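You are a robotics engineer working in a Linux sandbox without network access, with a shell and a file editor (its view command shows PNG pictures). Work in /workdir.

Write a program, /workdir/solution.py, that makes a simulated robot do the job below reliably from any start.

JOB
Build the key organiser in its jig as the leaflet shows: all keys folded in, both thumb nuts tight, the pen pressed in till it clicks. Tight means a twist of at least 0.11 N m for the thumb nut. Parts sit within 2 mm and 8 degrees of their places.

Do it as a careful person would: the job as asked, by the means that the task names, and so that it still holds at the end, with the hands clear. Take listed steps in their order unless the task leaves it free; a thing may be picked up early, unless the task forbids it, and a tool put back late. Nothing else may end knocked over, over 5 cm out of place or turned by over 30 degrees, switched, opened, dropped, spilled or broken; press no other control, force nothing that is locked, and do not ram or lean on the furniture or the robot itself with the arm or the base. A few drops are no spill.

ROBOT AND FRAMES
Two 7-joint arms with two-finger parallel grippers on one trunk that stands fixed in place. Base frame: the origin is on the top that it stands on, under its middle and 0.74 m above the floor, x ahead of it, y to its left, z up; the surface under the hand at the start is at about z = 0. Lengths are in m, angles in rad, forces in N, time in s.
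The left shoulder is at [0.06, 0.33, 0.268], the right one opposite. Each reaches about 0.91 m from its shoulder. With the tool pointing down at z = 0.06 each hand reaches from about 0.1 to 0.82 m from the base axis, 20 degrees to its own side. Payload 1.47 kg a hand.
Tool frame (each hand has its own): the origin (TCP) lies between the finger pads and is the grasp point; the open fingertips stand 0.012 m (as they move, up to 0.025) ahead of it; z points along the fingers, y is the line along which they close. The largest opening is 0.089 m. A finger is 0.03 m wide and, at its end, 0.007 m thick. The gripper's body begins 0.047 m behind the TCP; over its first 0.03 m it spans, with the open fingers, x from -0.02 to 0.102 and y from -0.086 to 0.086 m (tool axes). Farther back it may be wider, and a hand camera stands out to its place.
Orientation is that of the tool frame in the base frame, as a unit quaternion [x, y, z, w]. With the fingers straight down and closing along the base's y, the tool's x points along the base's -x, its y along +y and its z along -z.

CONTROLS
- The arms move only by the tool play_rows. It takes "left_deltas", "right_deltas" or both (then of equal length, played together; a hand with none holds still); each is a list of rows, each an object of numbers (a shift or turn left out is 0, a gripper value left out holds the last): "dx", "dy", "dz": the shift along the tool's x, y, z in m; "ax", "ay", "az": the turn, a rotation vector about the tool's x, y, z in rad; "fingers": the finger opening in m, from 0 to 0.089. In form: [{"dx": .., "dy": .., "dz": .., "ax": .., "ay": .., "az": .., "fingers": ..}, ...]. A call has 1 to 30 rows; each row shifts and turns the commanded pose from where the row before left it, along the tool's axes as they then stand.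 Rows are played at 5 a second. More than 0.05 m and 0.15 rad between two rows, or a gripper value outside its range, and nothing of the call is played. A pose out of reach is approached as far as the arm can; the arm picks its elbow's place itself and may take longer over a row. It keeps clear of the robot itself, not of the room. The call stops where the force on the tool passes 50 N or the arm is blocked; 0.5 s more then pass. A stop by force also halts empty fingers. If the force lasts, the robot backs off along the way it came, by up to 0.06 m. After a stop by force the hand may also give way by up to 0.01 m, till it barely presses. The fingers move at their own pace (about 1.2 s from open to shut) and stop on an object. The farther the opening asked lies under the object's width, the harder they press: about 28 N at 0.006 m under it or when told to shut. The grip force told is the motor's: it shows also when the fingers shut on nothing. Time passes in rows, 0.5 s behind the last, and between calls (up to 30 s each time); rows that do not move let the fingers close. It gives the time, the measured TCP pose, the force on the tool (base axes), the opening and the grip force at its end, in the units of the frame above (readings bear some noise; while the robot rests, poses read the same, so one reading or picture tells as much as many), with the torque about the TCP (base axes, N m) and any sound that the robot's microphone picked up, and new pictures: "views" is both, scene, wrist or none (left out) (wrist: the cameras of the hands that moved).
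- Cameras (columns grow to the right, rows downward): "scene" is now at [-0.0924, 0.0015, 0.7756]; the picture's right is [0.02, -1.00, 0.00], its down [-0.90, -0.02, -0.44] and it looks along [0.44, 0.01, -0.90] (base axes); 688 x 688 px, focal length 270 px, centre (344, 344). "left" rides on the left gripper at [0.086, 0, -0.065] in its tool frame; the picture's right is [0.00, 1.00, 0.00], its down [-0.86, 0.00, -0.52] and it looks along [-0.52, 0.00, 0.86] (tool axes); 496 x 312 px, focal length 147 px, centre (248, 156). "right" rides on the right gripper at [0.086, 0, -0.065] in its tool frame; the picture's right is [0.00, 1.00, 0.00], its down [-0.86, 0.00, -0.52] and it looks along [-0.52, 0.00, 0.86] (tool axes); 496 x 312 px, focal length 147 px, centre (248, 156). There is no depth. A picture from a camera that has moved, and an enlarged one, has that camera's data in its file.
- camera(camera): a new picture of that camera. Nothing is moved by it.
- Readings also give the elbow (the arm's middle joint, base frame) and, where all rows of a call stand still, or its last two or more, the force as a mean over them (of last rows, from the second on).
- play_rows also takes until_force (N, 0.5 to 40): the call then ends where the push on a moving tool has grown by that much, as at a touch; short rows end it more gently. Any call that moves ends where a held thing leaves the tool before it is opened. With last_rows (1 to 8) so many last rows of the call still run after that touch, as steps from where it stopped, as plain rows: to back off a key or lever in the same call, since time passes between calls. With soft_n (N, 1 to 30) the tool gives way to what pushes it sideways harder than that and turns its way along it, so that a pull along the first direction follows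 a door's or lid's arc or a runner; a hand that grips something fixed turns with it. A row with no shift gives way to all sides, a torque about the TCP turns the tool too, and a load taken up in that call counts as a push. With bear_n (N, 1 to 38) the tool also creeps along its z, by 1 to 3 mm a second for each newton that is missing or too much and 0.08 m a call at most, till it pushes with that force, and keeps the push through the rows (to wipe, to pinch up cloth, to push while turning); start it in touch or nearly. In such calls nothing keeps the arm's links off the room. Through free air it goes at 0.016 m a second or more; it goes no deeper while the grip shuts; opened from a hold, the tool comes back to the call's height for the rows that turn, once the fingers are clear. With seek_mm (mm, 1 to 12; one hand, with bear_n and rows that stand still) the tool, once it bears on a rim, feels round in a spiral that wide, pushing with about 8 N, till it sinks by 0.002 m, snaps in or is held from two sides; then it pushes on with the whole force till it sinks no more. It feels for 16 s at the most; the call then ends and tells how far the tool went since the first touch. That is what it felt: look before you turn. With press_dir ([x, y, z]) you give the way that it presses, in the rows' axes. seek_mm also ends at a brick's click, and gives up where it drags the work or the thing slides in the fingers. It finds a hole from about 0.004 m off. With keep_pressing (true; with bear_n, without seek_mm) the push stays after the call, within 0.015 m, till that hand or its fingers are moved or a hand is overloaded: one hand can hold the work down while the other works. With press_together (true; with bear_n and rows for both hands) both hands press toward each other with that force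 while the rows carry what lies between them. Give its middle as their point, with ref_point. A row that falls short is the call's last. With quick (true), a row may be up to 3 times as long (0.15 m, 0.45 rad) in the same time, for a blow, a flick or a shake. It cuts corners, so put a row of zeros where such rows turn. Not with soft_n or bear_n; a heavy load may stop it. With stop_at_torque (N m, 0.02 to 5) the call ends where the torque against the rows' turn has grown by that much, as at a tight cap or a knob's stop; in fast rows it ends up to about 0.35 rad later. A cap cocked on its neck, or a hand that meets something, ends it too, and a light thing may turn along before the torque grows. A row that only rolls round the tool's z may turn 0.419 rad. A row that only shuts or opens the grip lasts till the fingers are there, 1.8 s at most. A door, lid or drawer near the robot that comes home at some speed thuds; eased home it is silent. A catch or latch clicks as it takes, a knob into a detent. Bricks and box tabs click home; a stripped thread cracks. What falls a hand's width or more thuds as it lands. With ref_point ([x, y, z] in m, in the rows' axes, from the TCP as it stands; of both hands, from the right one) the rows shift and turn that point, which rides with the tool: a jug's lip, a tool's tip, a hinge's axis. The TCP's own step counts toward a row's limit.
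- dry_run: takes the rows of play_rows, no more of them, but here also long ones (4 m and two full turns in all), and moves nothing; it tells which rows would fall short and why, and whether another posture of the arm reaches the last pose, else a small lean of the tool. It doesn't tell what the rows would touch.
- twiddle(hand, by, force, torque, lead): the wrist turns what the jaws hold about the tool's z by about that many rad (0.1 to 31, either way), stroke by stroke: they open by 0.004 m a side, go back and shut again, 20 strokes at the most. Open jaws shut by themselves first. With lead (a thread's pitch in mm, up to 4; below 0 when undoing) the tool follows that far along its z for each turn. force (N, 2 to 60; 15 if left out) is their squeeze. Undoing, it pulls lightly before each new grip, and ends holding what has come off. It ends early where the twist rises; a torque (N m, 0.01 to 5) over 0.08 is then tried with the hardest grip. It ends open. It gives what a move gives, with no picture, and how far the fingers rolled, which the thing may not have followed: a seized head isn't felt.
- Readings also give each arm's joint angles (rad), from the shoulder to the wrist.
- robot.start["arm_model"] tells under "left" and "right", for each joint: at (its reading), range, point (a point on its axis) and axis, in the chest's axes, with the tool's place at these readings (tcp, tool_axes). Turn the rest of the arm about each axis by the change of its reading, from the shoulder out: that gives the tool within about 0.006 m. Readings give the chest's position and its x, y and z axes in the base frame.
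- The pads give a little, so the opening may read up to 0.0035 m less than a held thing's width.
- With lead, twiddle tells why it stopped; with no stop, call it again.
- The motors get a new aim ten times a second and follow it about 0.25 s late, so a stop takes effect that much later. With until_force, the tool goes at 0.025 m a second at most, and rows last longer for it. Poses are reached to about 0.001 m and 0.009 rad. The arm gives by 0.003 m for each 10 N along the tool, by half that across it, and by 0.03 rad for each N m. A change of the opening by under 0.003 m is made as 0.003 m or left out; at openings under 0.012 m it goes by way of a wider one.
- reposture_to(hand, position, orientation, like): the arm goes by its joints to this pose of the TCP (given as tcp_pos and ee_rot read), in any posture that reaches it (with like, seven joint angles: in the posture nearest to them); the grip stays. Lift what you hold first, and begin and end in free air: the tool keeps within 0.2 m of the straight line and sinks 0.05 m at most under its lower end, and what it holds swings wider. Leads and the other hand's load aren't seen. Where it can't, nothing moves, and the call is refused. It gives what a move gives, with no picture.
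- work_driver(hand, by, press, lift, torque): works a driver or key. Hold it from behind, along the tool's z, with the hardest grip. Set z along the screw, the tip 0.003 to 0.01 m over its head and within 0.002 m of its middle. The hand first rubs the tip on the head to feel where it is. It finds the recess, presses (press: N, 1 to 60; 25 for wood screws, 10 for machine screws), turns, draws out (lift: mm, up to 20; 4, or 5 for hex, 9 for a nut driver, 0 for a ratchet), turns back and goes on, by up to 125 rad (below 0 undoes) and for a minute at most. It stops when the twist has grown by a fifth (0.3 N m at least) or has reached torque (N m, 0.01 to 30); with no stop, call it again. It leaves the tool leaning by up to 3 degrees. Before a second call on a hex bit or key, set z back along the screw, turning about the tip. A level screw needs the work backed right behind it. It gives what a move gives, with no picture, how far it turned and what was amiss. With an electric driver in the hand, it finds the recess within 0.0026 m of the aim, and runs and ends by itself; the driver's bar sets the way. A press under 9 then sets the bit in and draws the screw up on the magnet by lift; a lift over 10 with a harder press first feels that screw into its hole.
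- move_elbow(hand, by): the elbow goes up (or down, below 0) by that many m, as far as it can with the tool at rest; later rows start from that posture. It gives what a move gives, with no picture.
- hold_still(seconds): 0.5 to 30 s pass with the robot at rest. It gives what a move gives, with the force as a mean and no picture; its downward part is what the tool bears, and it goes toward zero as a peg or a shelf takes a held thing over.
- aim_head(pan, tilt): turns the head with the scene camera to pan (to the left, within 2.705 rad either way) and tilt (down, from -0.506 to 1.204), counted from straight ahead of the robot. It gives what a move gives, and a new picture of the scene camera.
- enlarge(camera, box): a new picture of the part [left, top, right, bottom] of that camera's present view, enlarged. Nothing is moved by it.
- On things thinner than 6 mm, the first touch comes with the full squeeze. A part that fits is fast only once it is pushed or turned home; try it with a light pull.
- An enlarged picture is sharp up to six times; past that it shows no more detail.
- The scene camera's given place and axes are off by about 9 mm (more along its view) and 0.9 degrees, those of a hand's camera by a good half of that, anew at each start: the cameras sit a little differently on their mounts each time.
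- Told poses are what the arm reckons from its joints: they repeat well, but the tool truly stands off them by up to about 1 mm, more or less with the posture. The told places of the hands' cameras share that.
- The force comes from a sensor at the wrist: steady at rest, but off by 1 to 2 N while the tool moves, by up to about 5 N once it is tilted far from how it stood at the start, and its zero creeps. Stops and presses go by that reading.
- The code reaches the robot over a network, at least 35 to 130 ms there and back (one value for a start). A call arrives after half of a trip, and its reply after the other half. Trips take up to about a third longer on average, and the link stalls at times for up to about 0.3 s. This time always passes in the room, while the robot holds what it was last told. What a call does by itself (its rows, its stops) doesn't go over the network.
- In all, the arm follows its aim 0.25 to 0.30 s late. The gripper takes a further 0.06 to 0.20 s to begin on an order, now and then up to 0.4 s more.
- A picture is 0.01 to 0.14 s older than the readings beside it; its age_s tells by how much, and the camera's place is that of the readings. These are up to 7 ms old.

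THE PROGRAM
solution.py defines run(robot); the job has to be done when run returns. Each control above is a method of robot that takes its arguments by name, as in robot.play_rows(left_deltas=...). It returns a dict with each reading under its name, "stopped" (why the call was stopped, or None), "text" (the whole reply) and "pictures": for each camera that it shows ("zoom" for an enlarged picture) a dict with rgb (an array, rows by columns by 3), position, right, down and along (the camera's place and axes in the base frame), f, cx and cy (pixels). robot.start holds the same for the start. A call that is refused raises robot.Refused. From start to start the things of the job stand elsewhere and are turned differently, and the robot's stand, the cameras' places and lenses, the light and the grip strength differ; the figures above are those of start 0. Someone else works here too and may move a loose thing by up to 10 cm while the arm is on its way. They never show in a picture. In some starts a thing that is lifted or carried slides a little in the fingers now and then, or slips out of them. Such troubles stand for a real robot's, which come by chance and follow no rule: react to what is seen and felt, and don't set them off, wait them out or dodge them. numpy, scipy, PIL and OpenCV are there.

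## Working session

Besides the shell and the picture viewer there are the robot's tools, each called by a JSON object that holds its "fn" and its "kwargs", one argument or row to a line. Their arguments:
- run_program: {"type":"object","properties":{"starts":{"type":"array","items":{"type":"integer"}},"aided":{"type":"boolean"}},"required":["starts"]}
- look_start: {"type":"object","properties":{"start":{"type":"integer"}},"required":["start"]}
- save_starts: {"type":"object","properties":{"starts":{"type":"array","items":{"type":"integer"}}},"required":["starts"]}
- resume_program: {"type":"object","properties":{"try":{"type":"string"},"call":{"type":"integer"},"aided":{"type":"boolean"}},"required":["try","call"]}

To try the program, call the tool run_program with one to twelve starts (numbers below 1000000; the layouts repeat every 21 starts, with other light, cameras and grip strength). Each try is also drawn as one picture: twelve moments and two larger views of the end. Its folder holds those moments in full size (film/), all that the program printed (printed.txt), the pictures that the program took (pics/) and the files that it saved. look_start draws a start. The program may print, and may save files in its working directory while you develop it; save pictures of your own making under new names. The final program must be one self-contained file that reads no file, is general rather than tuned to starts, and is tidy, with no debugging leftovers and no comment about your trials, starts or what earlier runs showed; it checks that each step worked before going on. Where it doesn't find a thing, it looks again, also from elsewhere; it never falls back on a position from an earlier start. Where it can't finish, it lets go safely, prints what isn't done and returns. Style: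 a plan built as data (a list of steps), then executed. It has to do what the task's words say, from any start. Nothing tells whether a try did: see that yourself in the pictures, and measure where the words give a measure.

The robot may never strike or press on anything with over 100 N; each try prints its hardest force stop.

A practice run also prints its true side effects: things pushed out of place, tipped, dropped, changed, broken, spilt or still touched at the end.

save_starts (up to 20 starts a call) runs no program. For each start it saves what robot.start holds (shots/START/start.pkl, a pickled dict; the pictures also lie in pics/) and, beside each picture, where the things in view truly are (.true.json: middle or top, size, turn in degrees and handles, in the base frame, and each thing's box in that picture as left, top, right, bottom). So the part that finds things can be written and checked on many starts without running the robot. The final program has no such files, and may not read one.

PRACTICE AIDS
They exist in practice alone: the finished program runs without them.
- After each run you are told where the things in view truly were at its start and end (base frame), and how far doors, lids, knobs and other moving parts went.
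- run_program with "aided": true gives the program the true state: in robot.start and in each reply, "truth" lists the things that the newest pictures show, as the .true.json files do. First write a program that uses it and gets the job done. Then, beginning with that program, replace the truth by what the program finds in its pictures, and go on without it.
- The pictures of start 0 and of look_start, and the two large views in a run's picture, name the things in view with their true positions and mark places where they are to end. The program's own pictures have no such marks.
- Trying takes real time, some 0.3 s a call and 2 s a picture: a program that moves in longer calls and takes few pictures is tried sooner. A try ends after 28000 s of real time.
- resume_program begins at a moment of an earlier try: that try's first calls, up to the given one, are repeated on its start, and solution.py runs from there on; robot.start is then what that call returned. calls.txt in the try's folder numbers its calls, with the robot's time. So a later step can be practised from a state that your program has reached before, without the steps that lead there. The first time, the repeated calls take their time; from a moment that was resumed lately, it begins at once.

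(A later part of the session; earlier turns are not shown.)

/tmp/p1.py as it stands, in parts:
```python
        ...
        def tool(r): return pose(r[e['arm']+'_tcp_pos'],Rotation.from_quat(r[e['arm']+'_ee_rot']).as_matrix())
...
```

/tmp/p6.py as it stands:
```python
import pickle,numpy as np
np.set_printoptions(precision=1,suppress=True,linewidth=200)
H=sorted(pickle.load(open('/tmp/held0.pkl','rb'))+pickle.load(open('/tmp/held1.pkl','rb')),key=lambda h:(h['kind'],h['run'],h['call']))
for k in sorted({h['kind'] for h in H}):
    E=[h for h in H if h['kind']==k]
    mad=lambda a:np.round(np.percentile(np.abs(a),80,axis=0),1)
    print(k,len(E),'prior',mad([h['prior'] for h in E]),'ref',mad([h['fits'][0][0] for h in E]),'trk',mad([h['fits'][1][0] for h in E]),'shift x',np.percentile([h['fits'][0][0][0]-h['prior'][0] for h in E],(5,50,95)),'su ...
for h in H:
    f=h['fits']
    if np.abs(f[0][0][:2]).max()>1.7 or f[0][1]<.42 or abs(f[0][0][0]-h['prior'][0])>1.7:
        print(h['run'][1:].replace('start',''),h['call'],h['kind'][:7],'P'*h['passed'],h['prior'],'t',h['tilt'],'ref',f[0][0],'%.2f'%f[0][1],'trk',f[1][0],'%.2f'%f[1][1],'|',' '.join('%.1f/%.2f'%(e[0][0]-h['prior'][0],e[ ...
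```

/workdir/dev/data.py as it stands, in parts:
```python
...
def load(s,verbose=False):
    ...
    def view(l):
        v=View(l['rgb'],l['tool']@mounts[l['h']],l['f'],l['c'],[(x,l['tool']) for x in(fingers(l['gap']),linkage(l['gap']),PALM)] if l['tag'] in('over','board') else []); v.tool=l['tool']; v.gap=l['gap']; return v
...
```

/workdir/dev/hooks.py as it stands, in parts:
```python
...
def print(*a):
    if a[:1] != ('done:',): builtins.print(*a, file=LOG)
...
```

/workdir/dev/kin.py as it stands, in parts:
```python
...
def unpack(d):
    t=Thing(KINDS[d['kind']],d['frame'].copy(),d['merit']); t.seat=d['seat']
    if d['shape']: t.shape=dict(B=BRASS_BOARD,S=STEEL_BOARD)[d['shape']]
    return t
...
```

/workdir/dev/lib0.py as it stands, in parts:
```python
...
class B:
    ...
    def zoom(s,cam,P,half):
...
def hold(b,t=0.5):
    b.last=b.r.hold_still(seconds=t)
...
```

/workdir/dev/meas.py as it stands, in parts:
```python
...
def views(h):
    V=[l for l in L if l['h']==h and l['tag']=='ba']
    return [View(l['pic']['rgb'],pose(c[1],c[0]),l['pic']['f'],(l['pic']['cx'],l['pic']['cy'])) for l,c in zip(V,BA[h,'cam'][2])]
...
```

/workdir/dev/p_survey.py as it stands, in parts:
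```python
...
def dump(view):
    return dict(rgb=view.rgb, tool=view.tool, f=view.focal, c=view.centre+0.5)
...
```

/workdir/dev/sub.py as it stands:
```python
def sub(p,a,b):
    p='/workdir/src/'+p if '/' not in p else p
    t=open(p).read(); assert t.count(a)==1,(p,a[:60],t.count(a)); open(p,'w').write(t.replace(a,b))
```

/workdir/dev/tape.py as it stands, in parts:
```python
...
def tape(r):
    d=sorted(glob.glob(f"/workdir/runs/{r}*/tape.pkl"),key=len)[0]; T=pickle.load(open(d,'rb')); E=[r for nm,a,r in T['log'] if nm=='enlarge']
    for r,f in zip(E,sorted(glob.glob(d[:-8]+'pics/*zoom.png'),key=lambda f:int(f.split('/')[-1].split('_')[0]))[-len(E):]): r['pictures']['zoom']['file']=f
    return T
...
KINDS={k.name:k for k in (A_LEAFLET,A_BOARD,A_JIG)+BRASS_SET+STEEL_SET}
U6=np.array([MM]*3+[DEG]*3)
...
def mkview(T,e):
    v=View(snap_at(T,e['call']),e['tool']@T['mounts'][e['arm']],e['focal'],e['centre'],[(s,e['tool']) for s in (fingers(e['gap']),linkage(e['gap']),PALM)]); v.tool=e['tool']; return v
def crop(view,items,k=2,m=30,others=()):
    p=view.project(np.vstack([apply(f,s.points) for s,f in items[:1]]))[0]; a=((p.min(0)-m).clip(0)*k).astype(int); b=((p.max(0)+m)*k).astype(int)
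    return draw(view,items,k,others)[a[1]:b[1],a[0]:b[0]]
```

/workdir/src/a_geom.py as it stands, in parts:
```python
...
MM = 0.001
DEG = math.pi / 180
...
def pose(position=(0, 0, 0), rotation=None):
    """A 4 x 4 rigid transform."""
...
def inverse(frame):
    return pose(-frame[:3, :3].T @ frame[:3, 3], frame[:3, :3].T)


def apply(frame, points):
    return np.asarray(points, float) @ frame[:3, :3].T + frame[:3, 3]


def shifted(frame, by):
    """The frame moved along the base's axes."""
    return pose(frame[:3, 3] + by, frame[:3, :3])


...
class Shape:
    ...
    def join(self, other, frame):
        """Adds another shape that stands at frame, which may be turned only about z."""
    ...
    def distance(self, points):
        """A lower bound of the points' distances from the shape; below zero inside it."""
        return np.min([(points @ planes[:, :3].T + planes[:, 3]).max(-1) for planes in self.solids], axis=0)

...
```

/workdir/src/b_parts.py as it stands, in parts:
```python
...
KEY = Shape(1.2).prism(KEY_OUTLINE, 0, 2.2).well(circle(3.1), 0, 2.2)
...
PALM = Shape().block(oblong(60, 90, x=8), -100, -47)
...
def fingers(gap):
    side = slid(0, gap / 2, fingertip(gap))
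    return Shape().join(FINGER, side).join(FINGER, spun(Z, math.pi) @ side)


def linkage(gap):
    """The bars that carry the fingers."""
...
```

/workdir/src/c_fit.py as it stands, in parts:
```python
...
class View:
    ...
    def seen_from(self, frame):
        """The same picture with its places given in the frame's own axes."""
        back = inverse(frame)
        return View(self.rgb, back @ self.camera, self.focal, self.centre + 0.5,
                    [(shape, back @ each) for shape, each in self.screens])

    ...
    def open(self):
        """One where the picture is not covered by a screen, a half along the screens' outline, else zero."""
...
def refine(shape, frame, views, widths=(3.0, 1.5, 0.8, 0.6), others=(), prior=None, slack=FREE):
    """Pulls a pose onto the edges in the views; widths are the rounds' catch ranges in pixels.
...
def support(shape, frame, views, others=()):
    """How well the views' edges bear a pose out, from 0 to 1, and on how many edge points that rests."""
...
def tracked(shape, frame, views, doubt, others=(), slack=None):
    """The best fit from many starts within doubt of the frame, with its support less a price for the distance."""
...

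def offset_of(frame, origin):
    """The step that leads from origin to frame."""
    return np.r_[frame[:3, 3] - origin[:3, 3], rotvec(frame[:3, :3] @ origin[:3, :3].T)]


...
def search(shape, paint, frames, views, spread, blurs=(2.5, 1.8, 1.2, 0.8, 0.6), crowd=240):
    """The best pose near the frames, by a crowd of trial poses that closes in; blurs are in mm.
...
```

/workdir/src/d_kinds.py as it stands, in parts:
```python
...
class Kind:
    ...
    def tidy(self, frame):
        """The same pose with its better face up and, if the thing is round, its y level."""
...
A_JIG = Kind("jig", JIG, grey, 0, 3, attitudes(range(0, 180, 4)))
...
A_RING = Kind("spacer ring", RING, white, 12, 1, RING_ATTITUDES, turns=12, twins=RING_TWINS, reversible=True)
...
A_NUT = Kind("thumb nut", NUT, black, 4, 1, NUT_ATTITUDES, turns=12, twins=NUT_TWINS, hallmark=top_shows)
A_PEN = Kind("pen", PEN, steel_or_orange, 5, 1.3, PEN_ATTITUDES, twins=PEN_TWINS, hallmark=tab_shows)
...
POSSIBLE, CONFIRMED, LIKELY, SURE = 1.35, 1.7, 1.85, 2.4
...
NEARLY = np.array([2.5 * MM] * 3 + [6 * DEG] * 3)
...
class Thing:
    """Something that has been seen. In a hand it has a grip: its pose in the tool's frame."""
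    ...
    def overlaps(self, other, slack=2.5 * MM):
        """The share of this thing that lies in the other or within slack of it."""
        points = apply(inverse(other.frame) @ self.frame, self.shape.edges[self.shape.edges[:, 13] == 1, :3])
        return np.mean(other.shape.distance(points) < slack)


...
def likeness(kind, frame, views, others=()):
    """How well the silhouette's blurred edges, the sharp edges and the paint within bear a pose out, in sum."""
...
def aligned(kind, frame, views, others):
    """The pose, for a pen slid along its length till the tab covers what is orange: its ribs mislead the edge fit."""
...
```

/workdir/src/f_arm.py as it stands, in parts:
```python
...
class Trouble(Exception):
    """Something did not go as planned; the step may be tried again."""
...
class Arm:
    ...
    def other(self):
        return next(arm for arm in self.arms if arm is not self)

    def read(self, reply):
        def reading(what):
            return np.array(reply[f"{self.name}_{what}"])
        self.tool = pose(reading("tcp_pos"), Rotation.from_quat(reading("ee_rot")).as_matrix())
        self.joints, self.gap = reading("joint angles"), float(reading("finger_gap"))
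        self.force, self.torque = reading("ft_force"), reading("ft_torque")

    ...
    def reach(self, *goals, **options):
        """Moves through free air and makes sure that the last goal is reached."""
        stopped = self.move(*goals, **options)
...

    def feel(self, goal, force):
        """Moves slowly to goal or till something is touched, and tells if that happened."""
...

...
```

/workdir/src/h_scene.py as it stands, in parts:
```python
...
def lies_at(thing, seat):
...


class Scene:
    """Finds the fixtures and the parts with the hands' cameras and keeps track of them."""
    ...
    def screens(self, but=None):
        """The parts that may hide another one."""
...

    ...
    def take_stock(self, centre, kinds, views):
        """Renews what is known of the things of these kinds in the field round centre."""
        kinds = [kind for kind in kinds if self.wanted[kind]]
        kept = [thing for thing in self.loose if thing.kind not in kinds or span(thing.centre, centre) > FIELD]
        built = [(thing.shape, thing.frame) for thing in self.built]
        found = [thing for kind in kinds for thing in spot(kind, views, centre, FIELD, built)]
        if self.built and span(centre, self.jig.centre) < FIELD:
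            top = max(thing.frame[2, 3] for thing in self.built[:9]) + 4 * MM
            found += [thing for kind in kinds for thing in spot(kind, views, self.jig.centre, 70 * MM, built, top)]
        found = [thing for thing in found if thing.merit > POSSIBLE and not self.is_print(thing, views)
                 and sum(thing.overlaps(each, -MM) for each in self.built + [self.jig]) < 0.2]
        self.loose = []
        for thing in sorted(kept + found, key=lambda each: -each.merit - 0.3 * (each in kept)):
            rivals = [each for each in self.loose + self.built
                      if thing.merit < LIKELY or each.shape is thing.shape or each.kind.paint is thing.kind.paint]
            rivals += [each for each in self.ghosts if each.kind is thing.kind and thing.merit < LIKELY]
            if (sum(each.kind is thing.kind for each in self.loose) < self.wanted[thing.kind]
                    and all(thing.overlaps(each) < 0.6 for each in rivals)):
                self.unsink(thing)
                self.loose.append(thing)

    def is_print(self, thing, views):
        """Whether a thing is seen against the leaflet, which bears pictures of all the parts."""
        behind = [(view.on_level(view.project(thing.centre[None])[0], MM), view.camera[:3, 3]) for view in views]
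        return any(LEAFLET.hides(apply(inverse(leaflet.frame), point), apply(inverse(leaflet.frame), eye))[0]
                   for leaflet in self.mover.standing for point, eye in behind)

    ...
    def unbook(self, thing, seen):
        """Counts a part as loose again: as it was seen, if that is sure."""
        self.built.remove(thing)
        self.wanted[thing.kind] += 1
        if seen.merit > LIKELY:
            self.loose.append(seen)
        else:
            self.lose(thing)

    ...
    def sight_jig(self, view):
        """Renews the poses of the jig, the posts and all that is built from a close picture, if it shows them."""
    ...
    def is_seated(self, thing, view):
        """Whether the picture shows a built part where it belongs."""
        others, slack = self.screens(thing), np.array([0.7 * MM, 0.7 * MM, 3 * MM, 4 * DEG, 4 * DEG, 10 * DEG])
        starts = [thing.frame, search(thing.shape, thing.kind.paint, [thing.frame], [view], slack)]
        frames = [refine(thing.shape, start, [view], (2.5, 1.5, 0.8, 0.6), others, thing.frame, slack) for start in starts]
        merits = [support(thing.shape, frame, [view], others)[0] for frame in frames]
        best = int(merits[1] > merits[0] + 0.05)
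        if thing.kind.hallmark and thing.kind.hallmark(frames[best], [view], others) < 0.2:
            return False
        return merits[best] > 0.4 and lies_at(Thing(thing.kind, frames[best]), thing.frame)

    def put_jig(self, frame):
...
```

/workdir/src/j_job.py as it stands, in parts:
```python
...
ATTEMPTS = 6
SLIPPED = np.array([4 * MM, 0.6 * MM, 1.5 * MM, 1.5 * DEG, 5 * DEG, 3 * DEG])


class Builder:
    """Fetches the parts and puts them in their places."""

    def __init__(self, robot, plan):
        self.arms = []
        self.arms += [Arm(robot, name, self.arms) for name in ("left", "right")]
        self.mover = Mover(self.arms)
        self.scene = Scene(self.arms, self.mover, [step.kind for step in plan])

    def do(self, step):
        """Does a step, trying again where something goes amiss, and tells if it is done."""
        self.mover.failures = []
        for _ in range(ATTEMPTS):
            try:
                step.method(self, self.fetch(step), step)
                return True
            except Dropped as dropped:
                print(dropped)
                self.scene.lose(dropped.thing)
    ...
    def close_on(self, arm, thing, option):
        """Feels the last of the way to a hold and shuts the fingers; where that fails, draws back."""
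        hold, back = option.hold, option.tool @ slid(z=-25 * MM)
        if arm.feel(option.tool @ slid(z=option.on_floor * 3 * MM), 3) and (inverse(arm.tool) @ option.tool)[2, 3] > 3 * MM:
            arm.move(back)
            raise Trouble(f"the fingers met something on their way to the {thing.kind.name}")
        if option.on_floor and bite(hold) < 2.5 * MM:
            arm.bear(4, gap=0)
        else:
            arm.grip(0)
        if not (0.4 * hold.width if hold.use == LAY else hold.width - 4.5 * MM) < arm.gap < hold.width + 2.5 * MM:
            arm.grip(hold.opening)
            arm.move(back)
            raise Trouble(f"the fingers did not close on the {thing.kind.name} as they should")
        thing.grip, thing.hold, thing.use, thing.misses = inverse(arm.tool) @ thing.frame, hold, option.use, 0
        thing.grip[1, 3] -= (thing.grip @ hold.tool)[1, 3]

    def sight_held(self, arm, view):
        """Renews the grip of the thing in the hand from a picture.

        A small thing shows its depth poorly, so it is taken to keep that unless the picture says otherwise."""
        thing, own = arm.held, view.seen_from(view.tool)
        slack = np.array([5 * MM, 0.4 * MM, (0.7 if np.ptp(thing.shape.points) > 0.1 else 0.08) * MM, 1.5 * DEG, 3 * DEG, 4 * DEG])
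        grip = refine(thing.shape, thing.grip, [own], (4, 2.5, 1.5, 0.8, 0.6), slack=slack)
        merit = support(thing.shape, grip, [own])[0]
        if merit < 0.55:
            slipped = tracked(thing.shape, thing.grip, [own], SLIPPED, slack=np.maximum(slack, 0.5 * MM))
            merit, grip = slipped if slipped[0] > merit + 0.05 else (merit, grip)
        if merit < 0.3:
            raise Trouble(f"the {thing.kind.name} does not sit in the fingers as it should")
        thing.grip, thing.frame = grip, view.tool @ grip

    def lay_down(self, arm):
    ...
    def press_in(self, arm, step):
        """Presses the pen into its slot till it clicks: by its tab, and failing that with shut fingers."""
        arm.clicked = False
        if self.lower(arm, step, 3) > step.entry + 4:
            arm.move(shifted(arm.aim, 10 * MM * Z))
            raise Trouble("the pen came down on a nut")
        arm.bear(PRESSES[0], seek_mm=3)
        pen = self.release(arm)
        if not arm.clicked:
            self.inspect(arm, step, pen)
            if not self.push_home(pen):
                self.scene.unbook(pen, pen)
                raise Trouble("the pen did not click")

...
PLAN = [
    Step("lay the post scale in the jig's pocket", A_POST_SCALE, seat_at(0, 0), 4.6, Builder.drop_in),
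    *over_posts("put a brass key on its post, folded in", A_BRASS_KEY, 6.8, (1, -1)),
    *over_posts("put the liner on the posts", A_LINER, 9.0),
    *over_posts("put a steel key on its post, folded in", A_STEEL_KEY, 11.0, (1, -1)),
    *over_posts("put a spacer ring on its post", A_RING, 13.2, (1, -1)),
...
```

```bash
cd /workdir && export OMP_NUM_THREADS=1 && cat > dev/t_seat.py <<'EOF'
# is_seated on recorded views, with the part there (pos) and not yet there (neg): python3 dev/t_seat.py part/of
exec(open('/workdir/dev/kin.py').read())
part,of=map(int,sys.argv[1].split('/')); out=[]
class A: held=None
def measure(c,thing,view):
    others, slack = c.screens(thing), np.array([0.7 * MM, 0.7 * MM, 3 * MM, 4 * DEG, 4 * DEG, 10 * DEG])
    starts = [thing.frame, search(thing.shape, thing.kind.paint, [thing.frame], [view], slack)]
    frames = [refine(thing.shape, start, [view], (2.5, 1.5, 0.8, 0.6), others, thing.frame, slack) for start in starts]
    tight=np.array([.5*MM,.5*MM,.5*MM,.7*DEG,.7*DEG,3*DEG])
    frames.append(refine(thing.shape,thing.frame,[view],(4,2.5,1.5,.8,.6),others,slack=tight))
    return dict(old=c.is_seated(thing,view),fits=[(support(thing.shape,f,[view],others),likeness(thing.kind,f,[view],others),offset_of(thing.kind.tidy(f),thing.kind.tidy(thing.frame))/U6) for f in frames])
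for d in sorted(glob.glob('/workdir/runs/0[23]?_start*/tape.pkl'))[part::of]:
    run=d.split('/')[-2]
    if run<'026': continue
    T=pickle.load(open(d,'rb')); Z_=[r for nm,a,r in T['log'] if nm=='enlarge']; L=T['log']
    for r,f in zip(Z_,sorted(glob.glob(d[:-8]+'pics/*zoom.png'),key=lambda f:int(f.split('/')[-1].split('_')[0]))[-len(Z_):]): r['pictures']['zoom']['file']=f
    for e in T.get('views',[]):
        if e['why']!='inspect': continue
        c=Scene([A],None,[s.kind for s in PLAN]); c.jig=Thing(A_JIG,e['jig']); c.base=e['base']
        for k,seat in e['built']: t=Thing(KINDS[k],e['base']@seat); t.seat=seat; c.built.append(t); c.wanted[t.kind]-=1
        v=mkview(T,e); c.sight_jig(v); t=c.built[-1]; n=len(c.built)
        tr=[x for x in L[e['call']-1][2].get('truth',[]) if {'pen':'mini pen','post scale':'post scale','pen scale':'pen scale'}.get(t.kind.name,t.kind.name.split()[0]) in x['name']]
        x=min(tr,key=lambda x:np.linalg.norm(t.centre-x['centre']),default=None)
        out.append(dict(run=run,call=e['call'],kind=t.kind.name,pos=True,err=None if x is None else (x['centre']-t.centre)*1000,tilt=x and x['tilt'],**measure(c,t,v)))
        if n<12:
            s=PLAN[n]; t=Thing(s.kind,c.base@s.seat); out.append(dict(run=run,call=e['call'],kind=t.kind.name,pos=False,**measure(c,t,v)))
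pickle.dump(out,open(f'/tmp/seat{part}.pkl','wb'))
EOF
time (python3 dev/t_seat.py 0/2 & python3 dev/t_seat.py 1/2; wait); cat > /tmp/p7.py <<'EOF'
import pickle,numpy as np
np.set_printoptions(precision=2,suppress=True,linewidth=200)
H=sorted(pickle.load(open('/tmp/seat0.pkl','rb'))+pickle.load(open('/tmp/seat1.pkl','rb')),key=lambda h:(h['kind'],h['run'],h['call']))
good=lambda h:h['pos'] and h['err'] is not None and np.abs(h['err']).max()<3.2 and h['tilt']%180<8
for k in sorted({h['kind'] for h in H}):
    for name,E in (('pos',[h for h in H if h['kind']==k and good(h)]),('neg',[h for h in H if h['kind']==k and not h['pos']])):
        if E: print(k,name,len(E),'old',sum(h['old'] for h in E),'loose',np.percentile([max(h['fits'][0][0][0],h['fits'][1][0][0]) for h in E],(0,10,50,90,100)),'tight',np.percentile([h['fits'][2][0][0] for h in E],(0,10,50,90,100)),'like',np.percentile([h['fits'][2][1] for h in E],(0,10,90,100)))
for h in H:
    if h['pos'] and (not good(h) or not h['old']): print(h['run'],h['call'],h['kind'],h['err'],h['tilt'],h['old'],' | '.join('%.2f %s'%(f[0][0],f[2].round(1)) for f in h['fits'][1:]))
EOF
python3 /tmp/p7.py
```

```text
brass key pos 58 old 58 loose [0.6  0.68 0.76 0.84 0.86] tight [0.57 0.67 0.75 0.84 0.84] like [1.34 2.   2.38 2.41]
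brass key neg 59 old 0 loose [0.13 0.16 0.19 0.22 0.24] tight [0.07 0.11 0.14 0.19 0.22] like [0.   0.12 0.6  0.78]
liner pos 29 old 29 loose [0.74 0.8  0.85 0.87 0.89] tight [0.71 0.8  0.84 0.86 0.88] like [2.21 2.37 2.51 2.52]
liner neg 29 old 28 loose [0.38 0.67 0.75 0.8  0.81] tight [0.35 0.58 0.66 0.72 0.73] like [0.34 0.57 0.7  0.72]
pen pos 7 old 6 loose [0.66 0.68 0.74 0.79 0.81] tight [0.64 0.65 0.7  0.7  0.7 ] like [2.04 2.13 2.34 2.35]
pen neg 27 old 0 loose [0.18 0.3  0.43 0.59 0.72] tight [0.11 0.18 0.33 0.51 0.57] like [0.   0.   0.47 0.55]
pen scale pos 27 old 27 loose [0.62 0.66 0.71 0.76 0.77] tight [0.57 0.64 0.69 0.75 0.8 ] like [2.09 2.27 2.4  2.44]
pen scale neg 29 old 3 loose [0.23 0.48 0.62 0.74 0.81] tight [0.11 0.17 0.22 0.33 0.36] like [0.11 0.16 0.34 0.42]
post scale pos 30 old 30 loose [0.61 0.63 0.72 0.78 0.8 ] tight [0.61 0.63 0.72 0.77 0.8 ] like [2.07 2.25 2.42 2.45]
spacer ring pos 68 old 53 loose [0.36 0.42 0.56 0.68 0.72] tight [0.24 0.35 0.52 0.63 0.67] like [0.8  1.16 1.7  1.94]
spacer ring neg 72 old 0 loose [0.   0.13 0.17 0.24 0.26] tight [0.   0.1  0.14 0.2  0.27] like [0.   0.43 1.19 1.44]
steel key pos 61 old 58 loose [0.57 0.7  0.77 0.84 0.89] tight [0.39 0.64 0.76 0.83 0.89] like [1.72 2.13 2.41 2.48]
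steel key neg 59 old 5 loose [0.09 0.12 0.19 0.41 0.53] tight [0.06 0.09 0.13 0.17 0.2 ] like [0.   0.08 0.42 0.72]
thumb nut pos 53 old 53 loose [0.66 0.72 0.76 0.79 0.82] tight [0.62 0.67 0.71 0.76 0.79] like [1.93 2.04 2.32 2.36]
thumb nut neg 54 old 0 loose [0.   0.1  0.21 0.31 0.4 ] tight [0.   0.05 0.1  0.15 0.2 ] like [0.   0.04 0.15 0.45]
026_start4 597 pen [-0.21 -0.87  0.91] 0 False 0.69 [-0.  -0.1  5.8 -1.8 -6.1  0.1] | 0.64 [-0.6  0.   0.6 -1.   0.4  1.3]
026_start11 325 spacer ring [ 0.41 -1.05  0.24] 0 False 0.00 [ -1.5  -2.9  -5.9   6.1   9.3 -67.5] | 0.39 [-0.4  0.4  0.4 -0.  -0.2 -0. ]
026_start8 242 spacer ring [ 0.47 -1.11  0.06] 0 False 0.45 [ -0.4  -0.1   0.7  -3.    0.8 150.2] | 0.45 [-0.7  0.   0.3 -0.1 -0.1 -0. ]
026_start9 256 spacer ring [-0.17  0.84  0.58] 0 False 0.26 [  1.    0.2   1.2   1.1   3.4 -37.6] | 0.61 [-0.2  0.4  0.5  0.2  0.  -0. ]
026_start9 300 spacer ring [ 0.27 -0.33  0.43] 0 False 0.00 [ -0.   -1.9  -5.4   6.2   9.1 -69.4] | 0.50 [ 0.4 -0.5 -0.2  0.2  0.2 -0. ]
027_start7 269 spacer ring [-70.42  61.37  -0.02] 0 True 0.48 [  0.1   0.5   0.5  -6.9   0.7 164.9] | 0.46 [-0.1  0.7 -0.1 -0.2 -0.3 -0. ]
029_start27 292 spacer ring [ 0.14 -1.03 -1.24] 0 False 0.00 [ -1.4  -0.8  -4.8  -3.3   0.  171.8] | 0.52 [ 0.5  0.6  0.3 -0.3 -0.5 -0. ]
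029_start28 264 spacer ring [-69.96  63.     0.34] 0 True 0.56 [  -0.3   -0.     0.5    7.4    0.3 -175.7] | 0.63 [-0.6  0.2  0.1  0.4 -0.5  0. ]
029_start29 249 spacer ring [0.26 0.2  0.34] 0 False 0.48 [  0.2   0.    1.    0.9   5.3 -18.6] | 0.47 [ 0.3  0.2  0.1  0.2  0.3 -0. ]
029_start29 254 spacer ring [-0.65  0.34 -0.42] 0 False 0.00 [-1.3  2.4 -5.6 -1.1  2.7 45.3] | 0.44 [ 0.1  0.4  0.2 -0.2 -0.3 -0. ]
029_start29 296 spacer ring [0.39 0.27 0.36] 0 False 0.35 [ 0.3  0.  -2.3 -0.8  1.   0. ] | 0.39 [ 0.1  0.4  0.2 -0.1 -0.3 -0. ]
029_start29 300 spacer ring [ 0.06  0.04 -0.39] 0 False 0.00 [ -1.2   2.5  -7.    3.8   8.  -50. ] | 0.25 [ 0.6 -0.8  0.7 -0.2 -0.1  0. ]
029_start29 342 spacer ring [-1.14  0.47  0.04] 0 False 0.48 [ -0.4   0.9   3.1  -6.4   2.2 141.6] | 0.35 [ 0.2  0.6  0.1 -0.2 -0.1 -0. ]
029_start29 347 spacer ring [ 0.24 -0.01 -0.22] 0 False 0.00 [-0.6 -0.8 -5.6  1.2 -1.   0. ] | 0.24 [ 0.9  0.2  0.5 -0.2  0.3  0. ]
029_start29 390 spacer ring [-1.    0.39  0.15] 0 False 0.49 [ -0.7   0.8   3.5  -8.2   3.1 138.8] | 0.34 [-0.2  0.6  0.2 -0.2 -0.1 -0. ]
029_start29 394 spacer ring [-0.5   0.5  -0.14] 0 False 0.00 [-0.5 -0.9 -4.6  0.7 -1.   0. ] | 0.26 [ 1.3  0.6  1.  -0.  -0.1 -0. ]
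029_start29 433 spacer ring [ 0.24 -0.9   0.63] 0 False 0.00 [  -1.3   -1.    -4.2    5.8    2.8 -133.8] | 0.34 [-0.   0.9  0.6 -0.4  0.1  0. ]
029_start29 438 spacer ring [-0.95 -0.18  0.03] 0 False 0.45 [ 0.7 -0.   3.2 -2.   2.3 84.5] | 0.34 [ 0.7 -0.9  0.6  0.2 -0.  -0. ]
029_start24 185 steel key [ 0.09 -0.61 -0.69] 0 False 0.78 [ 2.1 -0.8  2.1 -1.3 -5.2  0.3] | 0.63 [ 1.5 -0.6  0.4 -0.2 -0.9  0. ]
029_start25 209 steel key [1.31 3.01 0.14] 0 False 0.84 [ 0.3  0.9  1.1  0.1 -0.4 -8.9] | 0.47 [-0.2  1.   0.4 -0.3  0.3 -5.1]
029_start25 213 steel key [0.89 3.04 0.15] 0 False 0.79 [-0.3  1.   0.2  0.6  1.  -9.3] | 0.42 [-0.2  0.8 -0.1  0.2 -0.3 -4.9]
029_start26 440 thumb nut [  88.54 -411.15  -29.04] 0 True 0.70 [ 0.7  0.6  0.7 -0.3 -0.  -0. ] | 0.68 [ 0.4  0.4  0.3 -0.2  0.1 -0. ]
real	3m49.310s
user	6m58.081s
sys	0m3.871s
```

```bash
cd /workdir && python3 -c "
from PIL import Image
im=Image.open('runs/029_start26/film.png'); print(im.size)
w,h=im.size
im.crop((0,int(h*0.55),w,h)).save('pics/m.png')"; grep -h "says" runs/02[5-9]*/log.txt | sed 's/.*says//' | sed 's/[0-9.]\+/N/g' | sort | uniq -c | sort -rn | head
```

```text
(1280, 1000)
    245  ['hardest press of base, trunk or arm so far: N N', 'stops so far: N']
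     10  ['right hand out of reach, approached as far as the arm can: row N (row N: the arm is stretched; short by N m and N rad)']
      6  ['the right tool went since the first touch: [N, -N, -N]', 'heard: snap']
      6  ['the right tool went since the first touch: [-N, -N, -N]']
      6  ['heard: snap']
      5  ['the right tool went since the first touch: [-N, -N, N]']
      5  ['the right tool went since the first touch: [-N, -N, -N]', 'heard: snap']
      5  ['the left tool went since the first touch: [-N, N, -N]']
      4  ['the right tool went since the first touch: [N, -N, N]']
      4  ['the right tool went since the first touch: [-N, N, -N]']
```

View /workdir/pics/m.png

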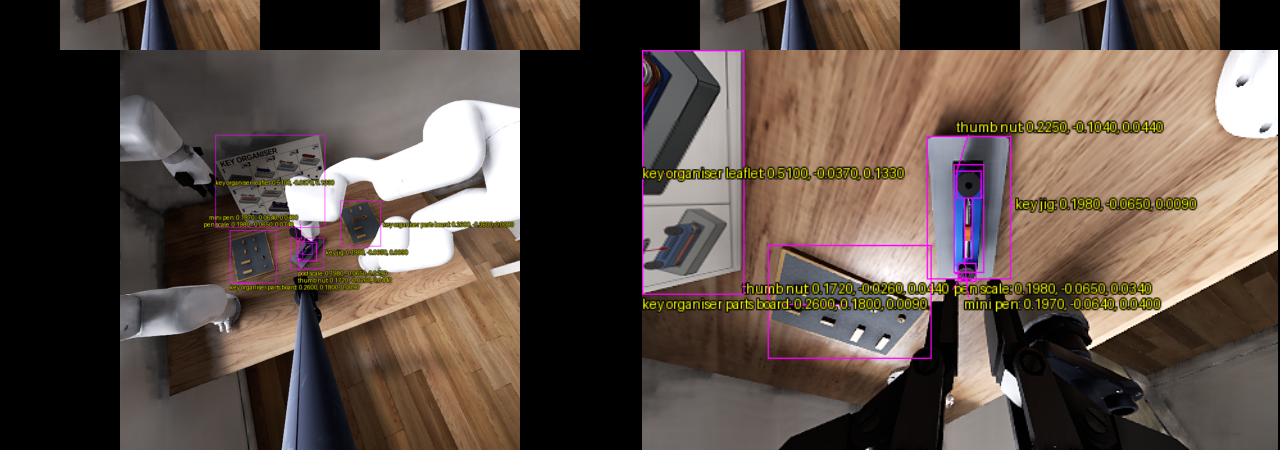

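```bash
cd /workdir && export OMP_NUM_THREADS=1 && python3 - <<'EOF'
exec(open('/workdir/dev/sub.py').read())
sub('j_job.py','''        """Renews the grip of the thing in the hand from a picture.

        A small thing shows its depth poorly, so it is taken to keep that unless the picture says otherwise."""
        thing, own = arm.held, view.seen_from(view.tool)
        slack = np.array([5 * MM, 0.4 * MM, (0.7 if np.ptp(thing.shape.points) > 0.1 else 0.08) * MM, 1.5 * DEG, 3 * DEG, 4 * DEG])
        grip = refine(thing.shape, thing.grip, [own], (4, 2.5, 1.5, 0.8, 0.6), slack=slack)
        merit = support(thing.shape, grip, [own])[0]
        if merit < 0.55:
            slipped = tracked(thing.shape, thing.grip, [own], SLIPPED, slack=np.maximum(slack, 0.5 * MM))
            merit, grip = slipped if slipped[0] > merit + 0.05 else (merit, grip)
        if merit < 0.3:
            raise Trouble(f"the {thing.kind.name} does not sit in the fingers as it should")
        thing.grip, thing.frame = grip, view.tool @ grip
''','''        """Renews the grip of the thing in the hand from a picture."""
        thing = arm.held
        merit, grip = gripped(thing.shape, thing.grip, thing.hold.face.mean(0), view.seen_from(view.tool))
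        if merit < 0.3:
            raise Trouble(f"the {thing.kind.name} does not sit in the fingers as it should")
        thing.grip, thing.frame = grip, view.tool @ grip
''')
sub('j_job.py','SLIPPED = np.array([4 * MM, 0.6 * MM, 1.5 * MM, 1.5 * DEG, 5 * DEG, 3 * DEG])\n','')
sub('c_fit.py','''def offset_of(frame, origin):''','''SLIPPED = np.array([4 * MM, 0.6 * MM, 1.5 * MM, 1.5 * DEG, 5 * DEG, 3 * DEG])


def gripped(shape, grip, pinched, view):
    """The support and the pose of a shape that the fingers pinch at that point of it, from a view in the tool's axes.

    One picture tells its bearing well and its distance poorly. Things slide along the fingers, not across them,
    so the distance is that at which the pinched point keeps its x, unless the picture speaks clearly against it."""
    widths, sight = (4, 2.5, 1.5, 0.8, 0.6), apply(grip, pinched) - view.camera[:3, 3]
    slack = np.array([5 * MM, 0.4 * MM, 0.5 * MM, 1.5 * DEG, 3 * DEG, 4 * DEG])
    seen = refine(shape, grip, [view], widths, slack=slack * (1, 1, 0.16, 1, 1, 1))
    if support(shape, seen, [view])[0] < 0.55:
        seen = max(seen, tracked(shape, grip, [view], SLIPPED, slack=slack)[1], key=lambda each: support(shape, each, [view])[0])
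    drift = (apply(seen, pinched) - apply(grip, pinched))[0]
    kept = shifted(seen, (np.clip(drift, -0.4 * MM, 0.4 * MM) - drift) * sight / sight[0])
    kept = refine(shape, kept, [view], widths[2:], slack=slack * (0.02, 1, 1, 1, 1, 1))
    merits = [support(shape, each, [view])[0] for each in (kept, seen)]
    return max(merits), seen if merits[1] > merits[0] + 0.2 else kept


def offset_of(frame, origin):''')
sub('h_scene.py','''        others, slack = self.screens(thing), np.array([0.7 * MM, 0.7 * MM, 3 * MM, 4 * DEG, 4 * DEG, 10 * DEG])
        starts = [thing.frame, search(thing.shape, thing.kind.paint, [thing.frame], [view], slack)]
        frames = [refine(thing.shape, start, [view], (2.5, 1.5, 0.8, 0.6), others, thing.frame, slack) for start in starts]
        merits = [support(thing.shape, frame, [view], others)[0] for frame in frames]
        best = int(merits[1] > merits[0] + 0.05)
        if thing.kind.hallmark and thing.kind.hallmark(frames[best], [view], others) < 0.2:
            return False
        return merits[best] > 0.4 and lies_at(Thing(thing.kind, frames[best]), thing.frame)
''','''        kind, seat, others = thing.kind, thing.frame, self.screens(thing)
        loose = np.array([0.7 * MM, 0.7 * MM, 3 * MM, 4 * DEG, 4 * DEG, 10 * DEG])
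        starts = [(seat, loose * (0.7, 0.7, 0.2, 0.2, 0.2, 0.3)), (seat, loose),
                  (search(kind.shape, kind.paint, [seat], [view], loose), loose)]
        frames = [aligned(kind, refine(kind.shape, start, [view], (4, 2.5, 1.5, 0.8, 0.6), others, seat, slack), [view], others)
                  for start, slack in starts]
        merits = np.array([support(kind.shape, frame, [view], others)[0] for frame in frames])
        best = np.argmax(merits + (0.12, 0.05, 0))
        if kind.hallmark and kind.hallmark(frames[best], [view], others) < 0.2:
            return False
        return (merits[best] > 0.3 and likeness(kind, frames[best], [view], others) > 0.9
                and lies_at(Thing(kind, frames[best]), seat))
''')
sub('h_scene.py','''        found = [thing for thing in found if thing.merit > POSSIBLE and not self.is_print(thing, views)
                 and sum(thing.overlaps(each, -MM) for each in self.built + [self.jig]) < 0.2]
''','''        found = [thing for thing in found if thing.merit > POSSIBLE and self.has_room(thing) and not self.is_print(thing, views)]
''')
sub('h_scene.py','''    def is_print(self, thing, views):''','''    def has_room(self, thing):
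        """Whether a thing can lie where it seems to, or would reach into the jig or into what is built."""
        return sum(thing.overlaps(each, -MM) for each in self.built + [self.jig]) < 0.2

    def is_print(self, thing, views):''')
sub('h_scene.py','''        if seen.merit > LIKELY:
            self.loose.append(seen)''','''        if seen.merit > LIKELY and self.has_room(seen):
            self.loose.append(seen)''')
sub('d_kinds.py','''        return np.mean(other.shape.distance(points) < slack)''','''        hollow = [(points @ planes[:, :3].T + planes[:, 3]).max(1) < -slack for planes, _, _, _ in other.shape.wells]
        return np.mean((other.shape.distance(points) < slack) & ~np.any(hollow, axis=0))''')
sub('j_job.py','''                self.scene.unbook(pen, pen)
''','''                self.scene.unbook(pen, Thing(A_PEN, pen.frame, SURE))
''')
sub('j_job.py','''        arm.grip(0)
        arm.reach(shifted(tools[index], 8 * MM * Z))
        arm.feel(shifted(tools[index], -2 * MM * Z), 2)
        arm.clicked = False
''','''        arm.clicked = False
        arm.grip(0)
        arm.reach(shifted(tools[index], 8 * MM * Z))
        arm.feel(shifted(tools[index], -2 * MM * Z), 2)
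''')
s=open('/workdir/dev/t_held.py').read()
a=s.index("        big=np"); b=s.index("        passed=")
s=s[:a]+'''        tcp=apply(inverse(G),(0,0,.015)); pin={A_RING:(0,0,.0015),A_NUT:(0,0,.003),A_PEN:(0,0,.0085)}.get(k,(0 if k.shape is KEY and tcp[0]<.018 else tcp[0],0,.002))
        m,g0=gripped(k.shape,G,np.array(pin),own); slides=[]; g2=g0
'''+s[b:]
open('/workdir/dev/t_held.py','w').write(s)
EOF
(python3 dev/t_held.py 0/2 & python3 dev/t_held.py 1/2; wait); python3 /tmp/p6.py | sed 's/trk [^|]*|.*//; s/trk \[[^]]*\]//'
```

```text
brass key 72 prior [0.9 0.5 0.9] ref [1.1 0.5 0.8]  shift x [-0.7 -0.1  0.5] sup [0.48, 0.73]
liner 35 prior [0.8 0.6 0.6] ref [0.9 0.5 1. ]  shift x [-0.8 -0.2  0.3] sup [0.59, 0.69]
pen 28 prior [1.3 0.4 1.3] ref [1.4 0.6 1.3]  shift x [-0.6  0.1  0.7] sup [0.42, 0.5]
pen scale 33 prior [0.6 0.5 0.8] ref [0.8 0.5 1.2]  shift x [-0.6 -0.3  0.1] sup [0.51, 0.59]
post scale 50 prior [0.6 0.6 0.8] ref [0.8 0.6 0.8]  shift x [-1.2 -0.1  0.3] sup [0.55, 0.65]
spacer ring 73 prior [0.9 0.5 1.8] ref [1.3 0.5 1.8]  shift x [-0.7  0.4  1. ] sup [0.45, 0.56]
steel key 73 prior [0.8 0.6 0.9] ref [0.8 0.6 0.7]  shift x [-0.4  0.1  0.6] sup [0.45, 0.69]
thumb nut 64 prior [0.7 0.5 0.9] ref [1.2 0.6 0.9]  shift x [-0.5  0.3  1.1] sup [0.38, 0.51]
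26_1 83 brass k  [-1.7 -0.6  0.5] t 1 ref [-2.  -0.5  0.5] 0.73 
27_2 286 brass k  [ 0.9  0.1 -0.8] t 33 ref [ 1.2 -0.5 -0.8] 0.31 
28_16 112 brass k  [-1.  -0.   1.1] t 0 ref [-1.7 -0.   1. ] 0.75 
28_17 104 brass k  [  0.3  -0.1 -10. ] t 14 ref [-0.8 -0.3 -8.3] 0.23 
26_9 498 pen P [-2.   0.2  2.1] t 1 ref [-2.6  0.7  2.1] 0.55 
27_10 500 pen P [-1.3 -0.2  1.4] t 5 ref [-2.1  0.   1.4] 0.49 
28_1 442 pen P [-1.7 -0.4  1.5] t 3 ref [-1.8  0.1  1.4] 0.41 
28_19 447 pen P [ 0.1 -0.2  0.9] t 7 ref [-0.4 -0.7  0.9] 0.39 
29_24 423 pen  [ 0.5 -0.6 -0.3] t 4 ref [ 1.9 -0.3 -0.2] 0.68 
25_4 227 spacer   [ 0.3 -0.5  1.9] t 1 ref [-1.9 -0.5  1.9] 0.49 
25_4 257 spacer   [ 1.8 -0.3 -0.4] t 0 ref [ 1.8 -0.2 -0.4] 0.54 
25_7 249 spacer   [  0.8 -93.  -44.6] t 0 ref [  0.9 -93.  -44.6] 0.55 
26_10 362 spacer   [ 2.  -0.6 -3.5] t 29 ref [ 3.3 -0.5 -3.5] 0.37 
26_12 244 spacer   [ 0.7  0.2 -1.7] t 0 ref [ 2.   0.5 -1.7] 0.56 
26_4 331 spacer   [ 1.8 -0.4 -1.6] t 0 ref [ 2.4 -0.3 -1.5] 0.52 
26_4 358 spacer   [ 1.7 -0.4 -1.4] t 1 ref [ 2.3 -0.4 -1.4] 0.56 
27_7 225 spacer   [ 1.4  0.3 -1.6] t 0 ref [ 1.7  0.4 -1.6] 0.51 
27_7 257 spacer   [-80.6 -46.5 -44.5] t 0 ref [-80.1 -46.5 -44.5] 0.55 
29_24 241 spacer   [ 1.   0.1 -2. ] t 0 ref [ 1.8  0.  -2. ] 0.46 
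29_28 257 spacer   [  0.1 -95.3 -44.7] t 0 ref [  0.1 -95.3 -44.7] 0.60 
29_29 238 spacer   [ 1.6  0.1 -1.6] t 0 ref [ 2.2  0.2 -1.6] 0.47 
29_29 379 spacer   [ 1.1  0.3 -2. ] t 10 ref [ 1.2  0.2 -2. ] 0.36 
26_4 305 steel k  [ 0.  -0.3  0. ] t 0 ref [-0.1  0.3  0.6] 0.39 
29_24 178 steel k  [ 1.3 -0.8 -1.7] t 1 ref [ 2.5 -0.9 -2.4] 0.54 
29_27 228 steel k  [ 0.1  1.5 -0.4] t 0 ref [ 0.1  2.3 -0.3] 0.48 
29_29 209 steel k  [-0.3  0.2  0.9] t 0 ref [-0.5  1.   1.4] 0.31 
25_3 428 thumb n  [0.5 0.2 1.8] t 0 ref [-2.2  0.4  1.8] 0.43 
25_6 365 thumb n  [-320.3 -356.4  -60.7] t 0 ref [-319.8 -356.5  -60.7] 0.46 
26_1 315 thumb n  [ 208.3 -137.8  -59.4] t 0 ref [ 208.9 -137.7  -59.4] 0.51 
26_11 388 thumb n  [-0.1  0.5 -2.9] t 0 ref [ 3.3  0.7 -2.9] 0.36 
26_12 337 thumb n  [ 1.   0.1 -1.2] t 1 ref [ 1.7  0.1 -1.2] 0.52 
26_12 392 thumb n  [ 1.3 -0.7 -2.3] t 2 ref [ 2.9 -0.5 -2.3] 0.37 
27_2 489 thumb n  [ 1.2  0.5 -0.5] t 1 ref [ 1.7 -0.3 -0.5] 0.50 
28_11 382 thumb n  [-0.6 -0.1 -3.2] t 2 ref [-1.  -0.1 -3.2] 0.12 
28_15 469 thumb n  [ 0.6 -0.5  0. ] t 180 ref [ 2.6 -0.7  0. ] 0.40 
29_24 335 thumb n  [ 0.2  0.9 -0.1] t 0 ref [-0.1  1.  -0.1] 0.40 
29_26 428 thumb n  [ 332.3 -257.9  -57.2] t 0 ref [ 332.6 -257.9  -57.2] 0.56 
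29_27 460 thumb n  [1.2 0.  3. ] t 1 ref [ 1.6 -0.2  3. ] 0.14 Traceback (most recent call last):
  File "/workdir/dev/t_held.py", line 20, in <module>
    out.append(dict(run=run,call=e['call'],kind=k.name,passed=passed,prior=err(G),tilt=t['tilt'],down=down,
                                                                                                      ^^^^
NameError: name 'down' is not defined. Did you mean: 'own'?
Traceback (most recent call last):
  File "/workdir/dev/t_held.py", line 20, in <module>
    out.append(dict(run=run,call=e['call'],kind=k.name,passed=passed,prior=err(G),tilt=t['tilt'],down=down,
                                                                                                      ^^^^
NameError: name 'down' is not defined. Did you mean: 'own'?
```

```bash
cd /workdir && export OMP_NUM_THREADS=1 && sed -i 's/,down=down//' dev/t_held.py && rm /tmp/held[01].pkl && (python3 dev/t_held.py 0/2 & python3 dev/t_held.py 1/2; wait); python3 /tmp/p6.py | sed 's/trk [^|]*|.*//; s/trk \[[^]]*\]//' | awk '!/[0-9][0-9]\.[0-9 ] .*[0-9][0-9]\.[0-9]\]/'
```

```text
brass key 72 prior [0.9 0.5 0.9] ref [1.  0.5 0.7]  shift x [-0.4 -0.1  0.4] sup [0.57, 0.73]
liner 35 prior [0.8 0.6 0.6] ref [0.8 0.5 1. ]  shift x [-0.6 -0.1  0.3] sup [0.6, 0.68]
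pen 28 prior [1.3 0.4 1.3] ref [1.6 0.6 1.5]  shift x [-0.8  0.2  0.9] sup [0.44, 0.54]
pen scale 33 prior [0.6 0.5 0.8] ref [0.7 0.5 1. ]  shift x [-0.5 -0.2  0.2] sup [0.55, 0.59]
post scale 50 prior [0.6 0.6 0.8] ref [0.6 0.6 0.7]  shift x [-0.9 -0.1  0.4] sup [0.53, 0.65]
spacer ring 73 prior [0.9 0.5 1.8] ref [1.1 0.5 1.2]  shift x [-0.4  0.1  0.4] sup [0.5, 0.58]
steel key 73 prior [0.8 0.6 0.9] ref [0.8 0.5 0.7]  shift x [-0.4  0.1  0.4] sup [0.58, 0.69]
thumb nut 64 prior [0.7 0.5 0.9] ref [0.9 0.6 0.9]  shift x [-0.1  0.4  0.5] sup [0.45, 0.51]
26_1 83 brass k  [-1.7 -0.6  0.5] t 1 ref [-2.  -0.5  0.5] 0.73 
29_26 91 brass k  [-1.7  0.1  0.9] t 1 ref [-2.1  0.5  1.6] 0.52 
26_9 498 pen P [-2.   0.2  2.1] t 1 ref [-2.4  0.8  2. ] 0.54 
27_10 500 pen P [-1.3 -0.2  1.4] t 5 ref [-2.3  0.1  1.5] 0.62 
28_1 442 pen P [-1.7 -0.4  1.5] t 3 ref [-2.5 -0.8  2.5] 0.50 
28_11 586 pen  [-1.5  0.1  0.1] t 0 ref [-2.  -0.3  0.4] 0.46 
29_23 66 post sc  [ 0.1  0.3 -0.6] t 0 ref [-0.1  2.   0.2] 0.50 
26_10 362 spacer   [ 2.  -0.6 -3.5] t 29 ref [ 2.1 -0.9 -2.3] 0.41 
26_4 358 spacer   [ 1.7 -0.4 -1.4] t 1 ref [ 2.1 -0.4 -1.2] 0.56 
29_27 460 thumb n  [1.2 0.  3. ] t 1 ref [ 0.8  0.1 -0.4] 0.41 
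```

```bash
cd /workdir && export OMP_NUM_THREADS=1 && cat > dev/t_pass.py <<'EOF'
# hand-over estimates against the truth, in the taker's axes
exec(open('/workdir/dev/kin.py').read())
R={}
for d in sorted(glob.glob('/workdir/runs/0[23]?_start*/tape.pkl')):
    run=d.split('/')[-2]
    if run<'025': continue
    T=pickle.load(open(d,'rb')); Z_=[r for nm,a,r in T['log'] if nm=='enlarge']; L=T['log']
    for r,f in zip(Z_,sorted(glob.glob(d[:-8]+'pics/*zoom.png'),key=lambda f:int(f.split('/')[-1].split('_')[0]))[-len(Z_):]): r['pictures']['zoom']['file']=f
    C=[e for e in T.get('views',[]) if e['why']=='hand_over']
    for a in range(0,len(C)-1,2):
        th=unpack(C[a]['thing']); k=th.kind; views=[mkview(T,e) for e in C[a:a+2]]; mid=k.shape.middle-(1.5*MM*X if k is A_PEN else 0)
        tr=[t for e in C[a:a+2] for t in L[e['call']-1][2].get('truth',[]) if {'pen':'mini pen','post scale':'post scale','pen scale':'pen scale'}.get(k.name,k.name.split()[0]) in t['name']]
        t=min(tr,key=lambda t:np.linalg.norm(th.centre-t['centre']),default=None)
        if t is None: continue
        r=next(r for nm,_,r in L[:C[a]['call']][::-1] if nm=='hold_still'); g='left' if C[a]['arm']=='right' else 'right'
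        gt=pose(r[g+'_tcp_pos'],Rotation.from_quat(r[g+'_ee_rot']).as_matrix()); gap=r[g+'_finger_gap']; others=[(s,gt) for s in (fingers(gap),linkage(gap),PALM)]
        err=lambda f:(apply(f,mid)-t['centre'])@views[1].tool[:3,:3]*1000
        m,f=tracked(k.shape,th.frame,views,NEARLY*.6,others); f2=aligned(k,f,views,others)
        f3=refine(k.shape,f,views,(1.5,.8,.6),others,th.frame,np.array([.3*MM]*3+[5*DEG]*3))
        R.setdefault(k.name,[]).append([err(th.frame),err(f),err(f2),err(f3)])
        if k is A_PEN: print(run,round((views[1].tool[:3,0]@f[:3,0])),err(th.frame).round(1),err(f).round(1),err(f2).round(1),round(m,2),err(f3).round(1))
for k,E in R.items(): print(k,len(E),'mean',np.mean(E,0).round(1).tolist(),'rms',np.sqrt(np.mean(np.square(E),0)).round(1).tolist())
EOF
python3 dev/t_pass.py
```

```text
025_start6 -1 [ 0.5  0.3 -1.3] [-0.1 -0.3 -0.1] [-0.1 -0.3 -0.1] 0.67 [ 0.3 -0.2 -0.8]
026_start11 -1 [-0.3  2.1  1.1] [-0.  -0.3  0.3] [-0.4 -0.3  0.3] 0.57 [-0.2 -0.2  0.6]
026_start12 -1 [ 0.8 -1.5 -0.9] [-0.1 -0.2  0.8] [ 0.1 -0.2  0.8] 0.61 [ 0.7 -0.3 -0.3]
026_start4 -1 [0.5 0.7 1.2] [-1.8 -0.1  2.1] [-2.2 -0.1  2.1] 0.57 [-0.8  0.   1. ]
026_start9 1 [-0.6  0.7  0.2] [-0.1  1.   0.4] [-0.5  1.   0.4] 0.58 [-0.3  1.   0.1]
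027_start10 1 [-0.7 -0.2 -0.7] [-1.2 -0.4  0.8] [-1.3 -0.4  0.8] 0.66 [-0.7 -0.4 -0. ]
027_start14 1 [ 0.7  2.3 -0.4] [-0.3 -0.2  0.6] [-0.6 -0.2  0.6] 0.6 [ 0.3  0.2 -0.4]
027_start2 1 [-0.3  0.3 -0.6] [-0.4 -0.1  0.9] [-0.8 -0.1  0.9] 0.61 [-0.1 -0.  -0. ]
028_start1 -1 [ 0.5 -0.5  0.4] [-0.  -0.7  0.3] [-0.  -0.7  0.3] 0.61 [ 0.  -0.7  0.3]
028_start13 -1 [ 1.4  0.1 -1. ] [ 0.4 -0.1  0.4] [ 0.3 -0.1  0.4] 0.73 [ 1.  -0.  -0.5]
028_start16 -1 [ 0.3 -1.6  1.5] [-1.  -0.1  1.4] [-1.5 -0.1  1.4] 0.68 [-0.7 -0.1  1.2]
028_start18 1 [-0.1 -0.4  0. ] [-0.8 -0.4  0.8] [-1.  -0.4  0.8] 0.71 [-0.5 -0.4  0.3]
028_start19 -1 [ 0.1 -0.1 -0.5] [-1.  -0.4  0.4] [-1.  -0.4  0.4] 0.64 [-0.5 -0.3 -0.3]
029_start23 1 [-0.3 -0.7  0.2] [-1.6 -0.5  1.8] [-1.9 -0.5  1.8] 0.54 [-0.5 -0.6  0.7]
029_start25 -1 [1.6 1.3 0.1] [-0.5  0.1  1.2] [-0.7  0.1  1.2] 0.55 [ 0.8  0.6 -0.4]
029_start27 -1 [ 0.6  0.5 -0.1] [-0.5 -0.4  1.4] [-1.4 -0.4  1.3] 0.53 [ 0.4 -0.2  0. ]
pen 16 mean [[0.3, 0.2, -0.0], [-0.6, -0.2, 0.8], [-0.8, -0.2, 0.8], [-0.0, -0.1, 0.1]] rms [[0.7, 1.1, 0.8], [0.8, 0.4, 1.0], [1.1, 0.4, 1.0], [0.6, 0.4, 0.5]]
```

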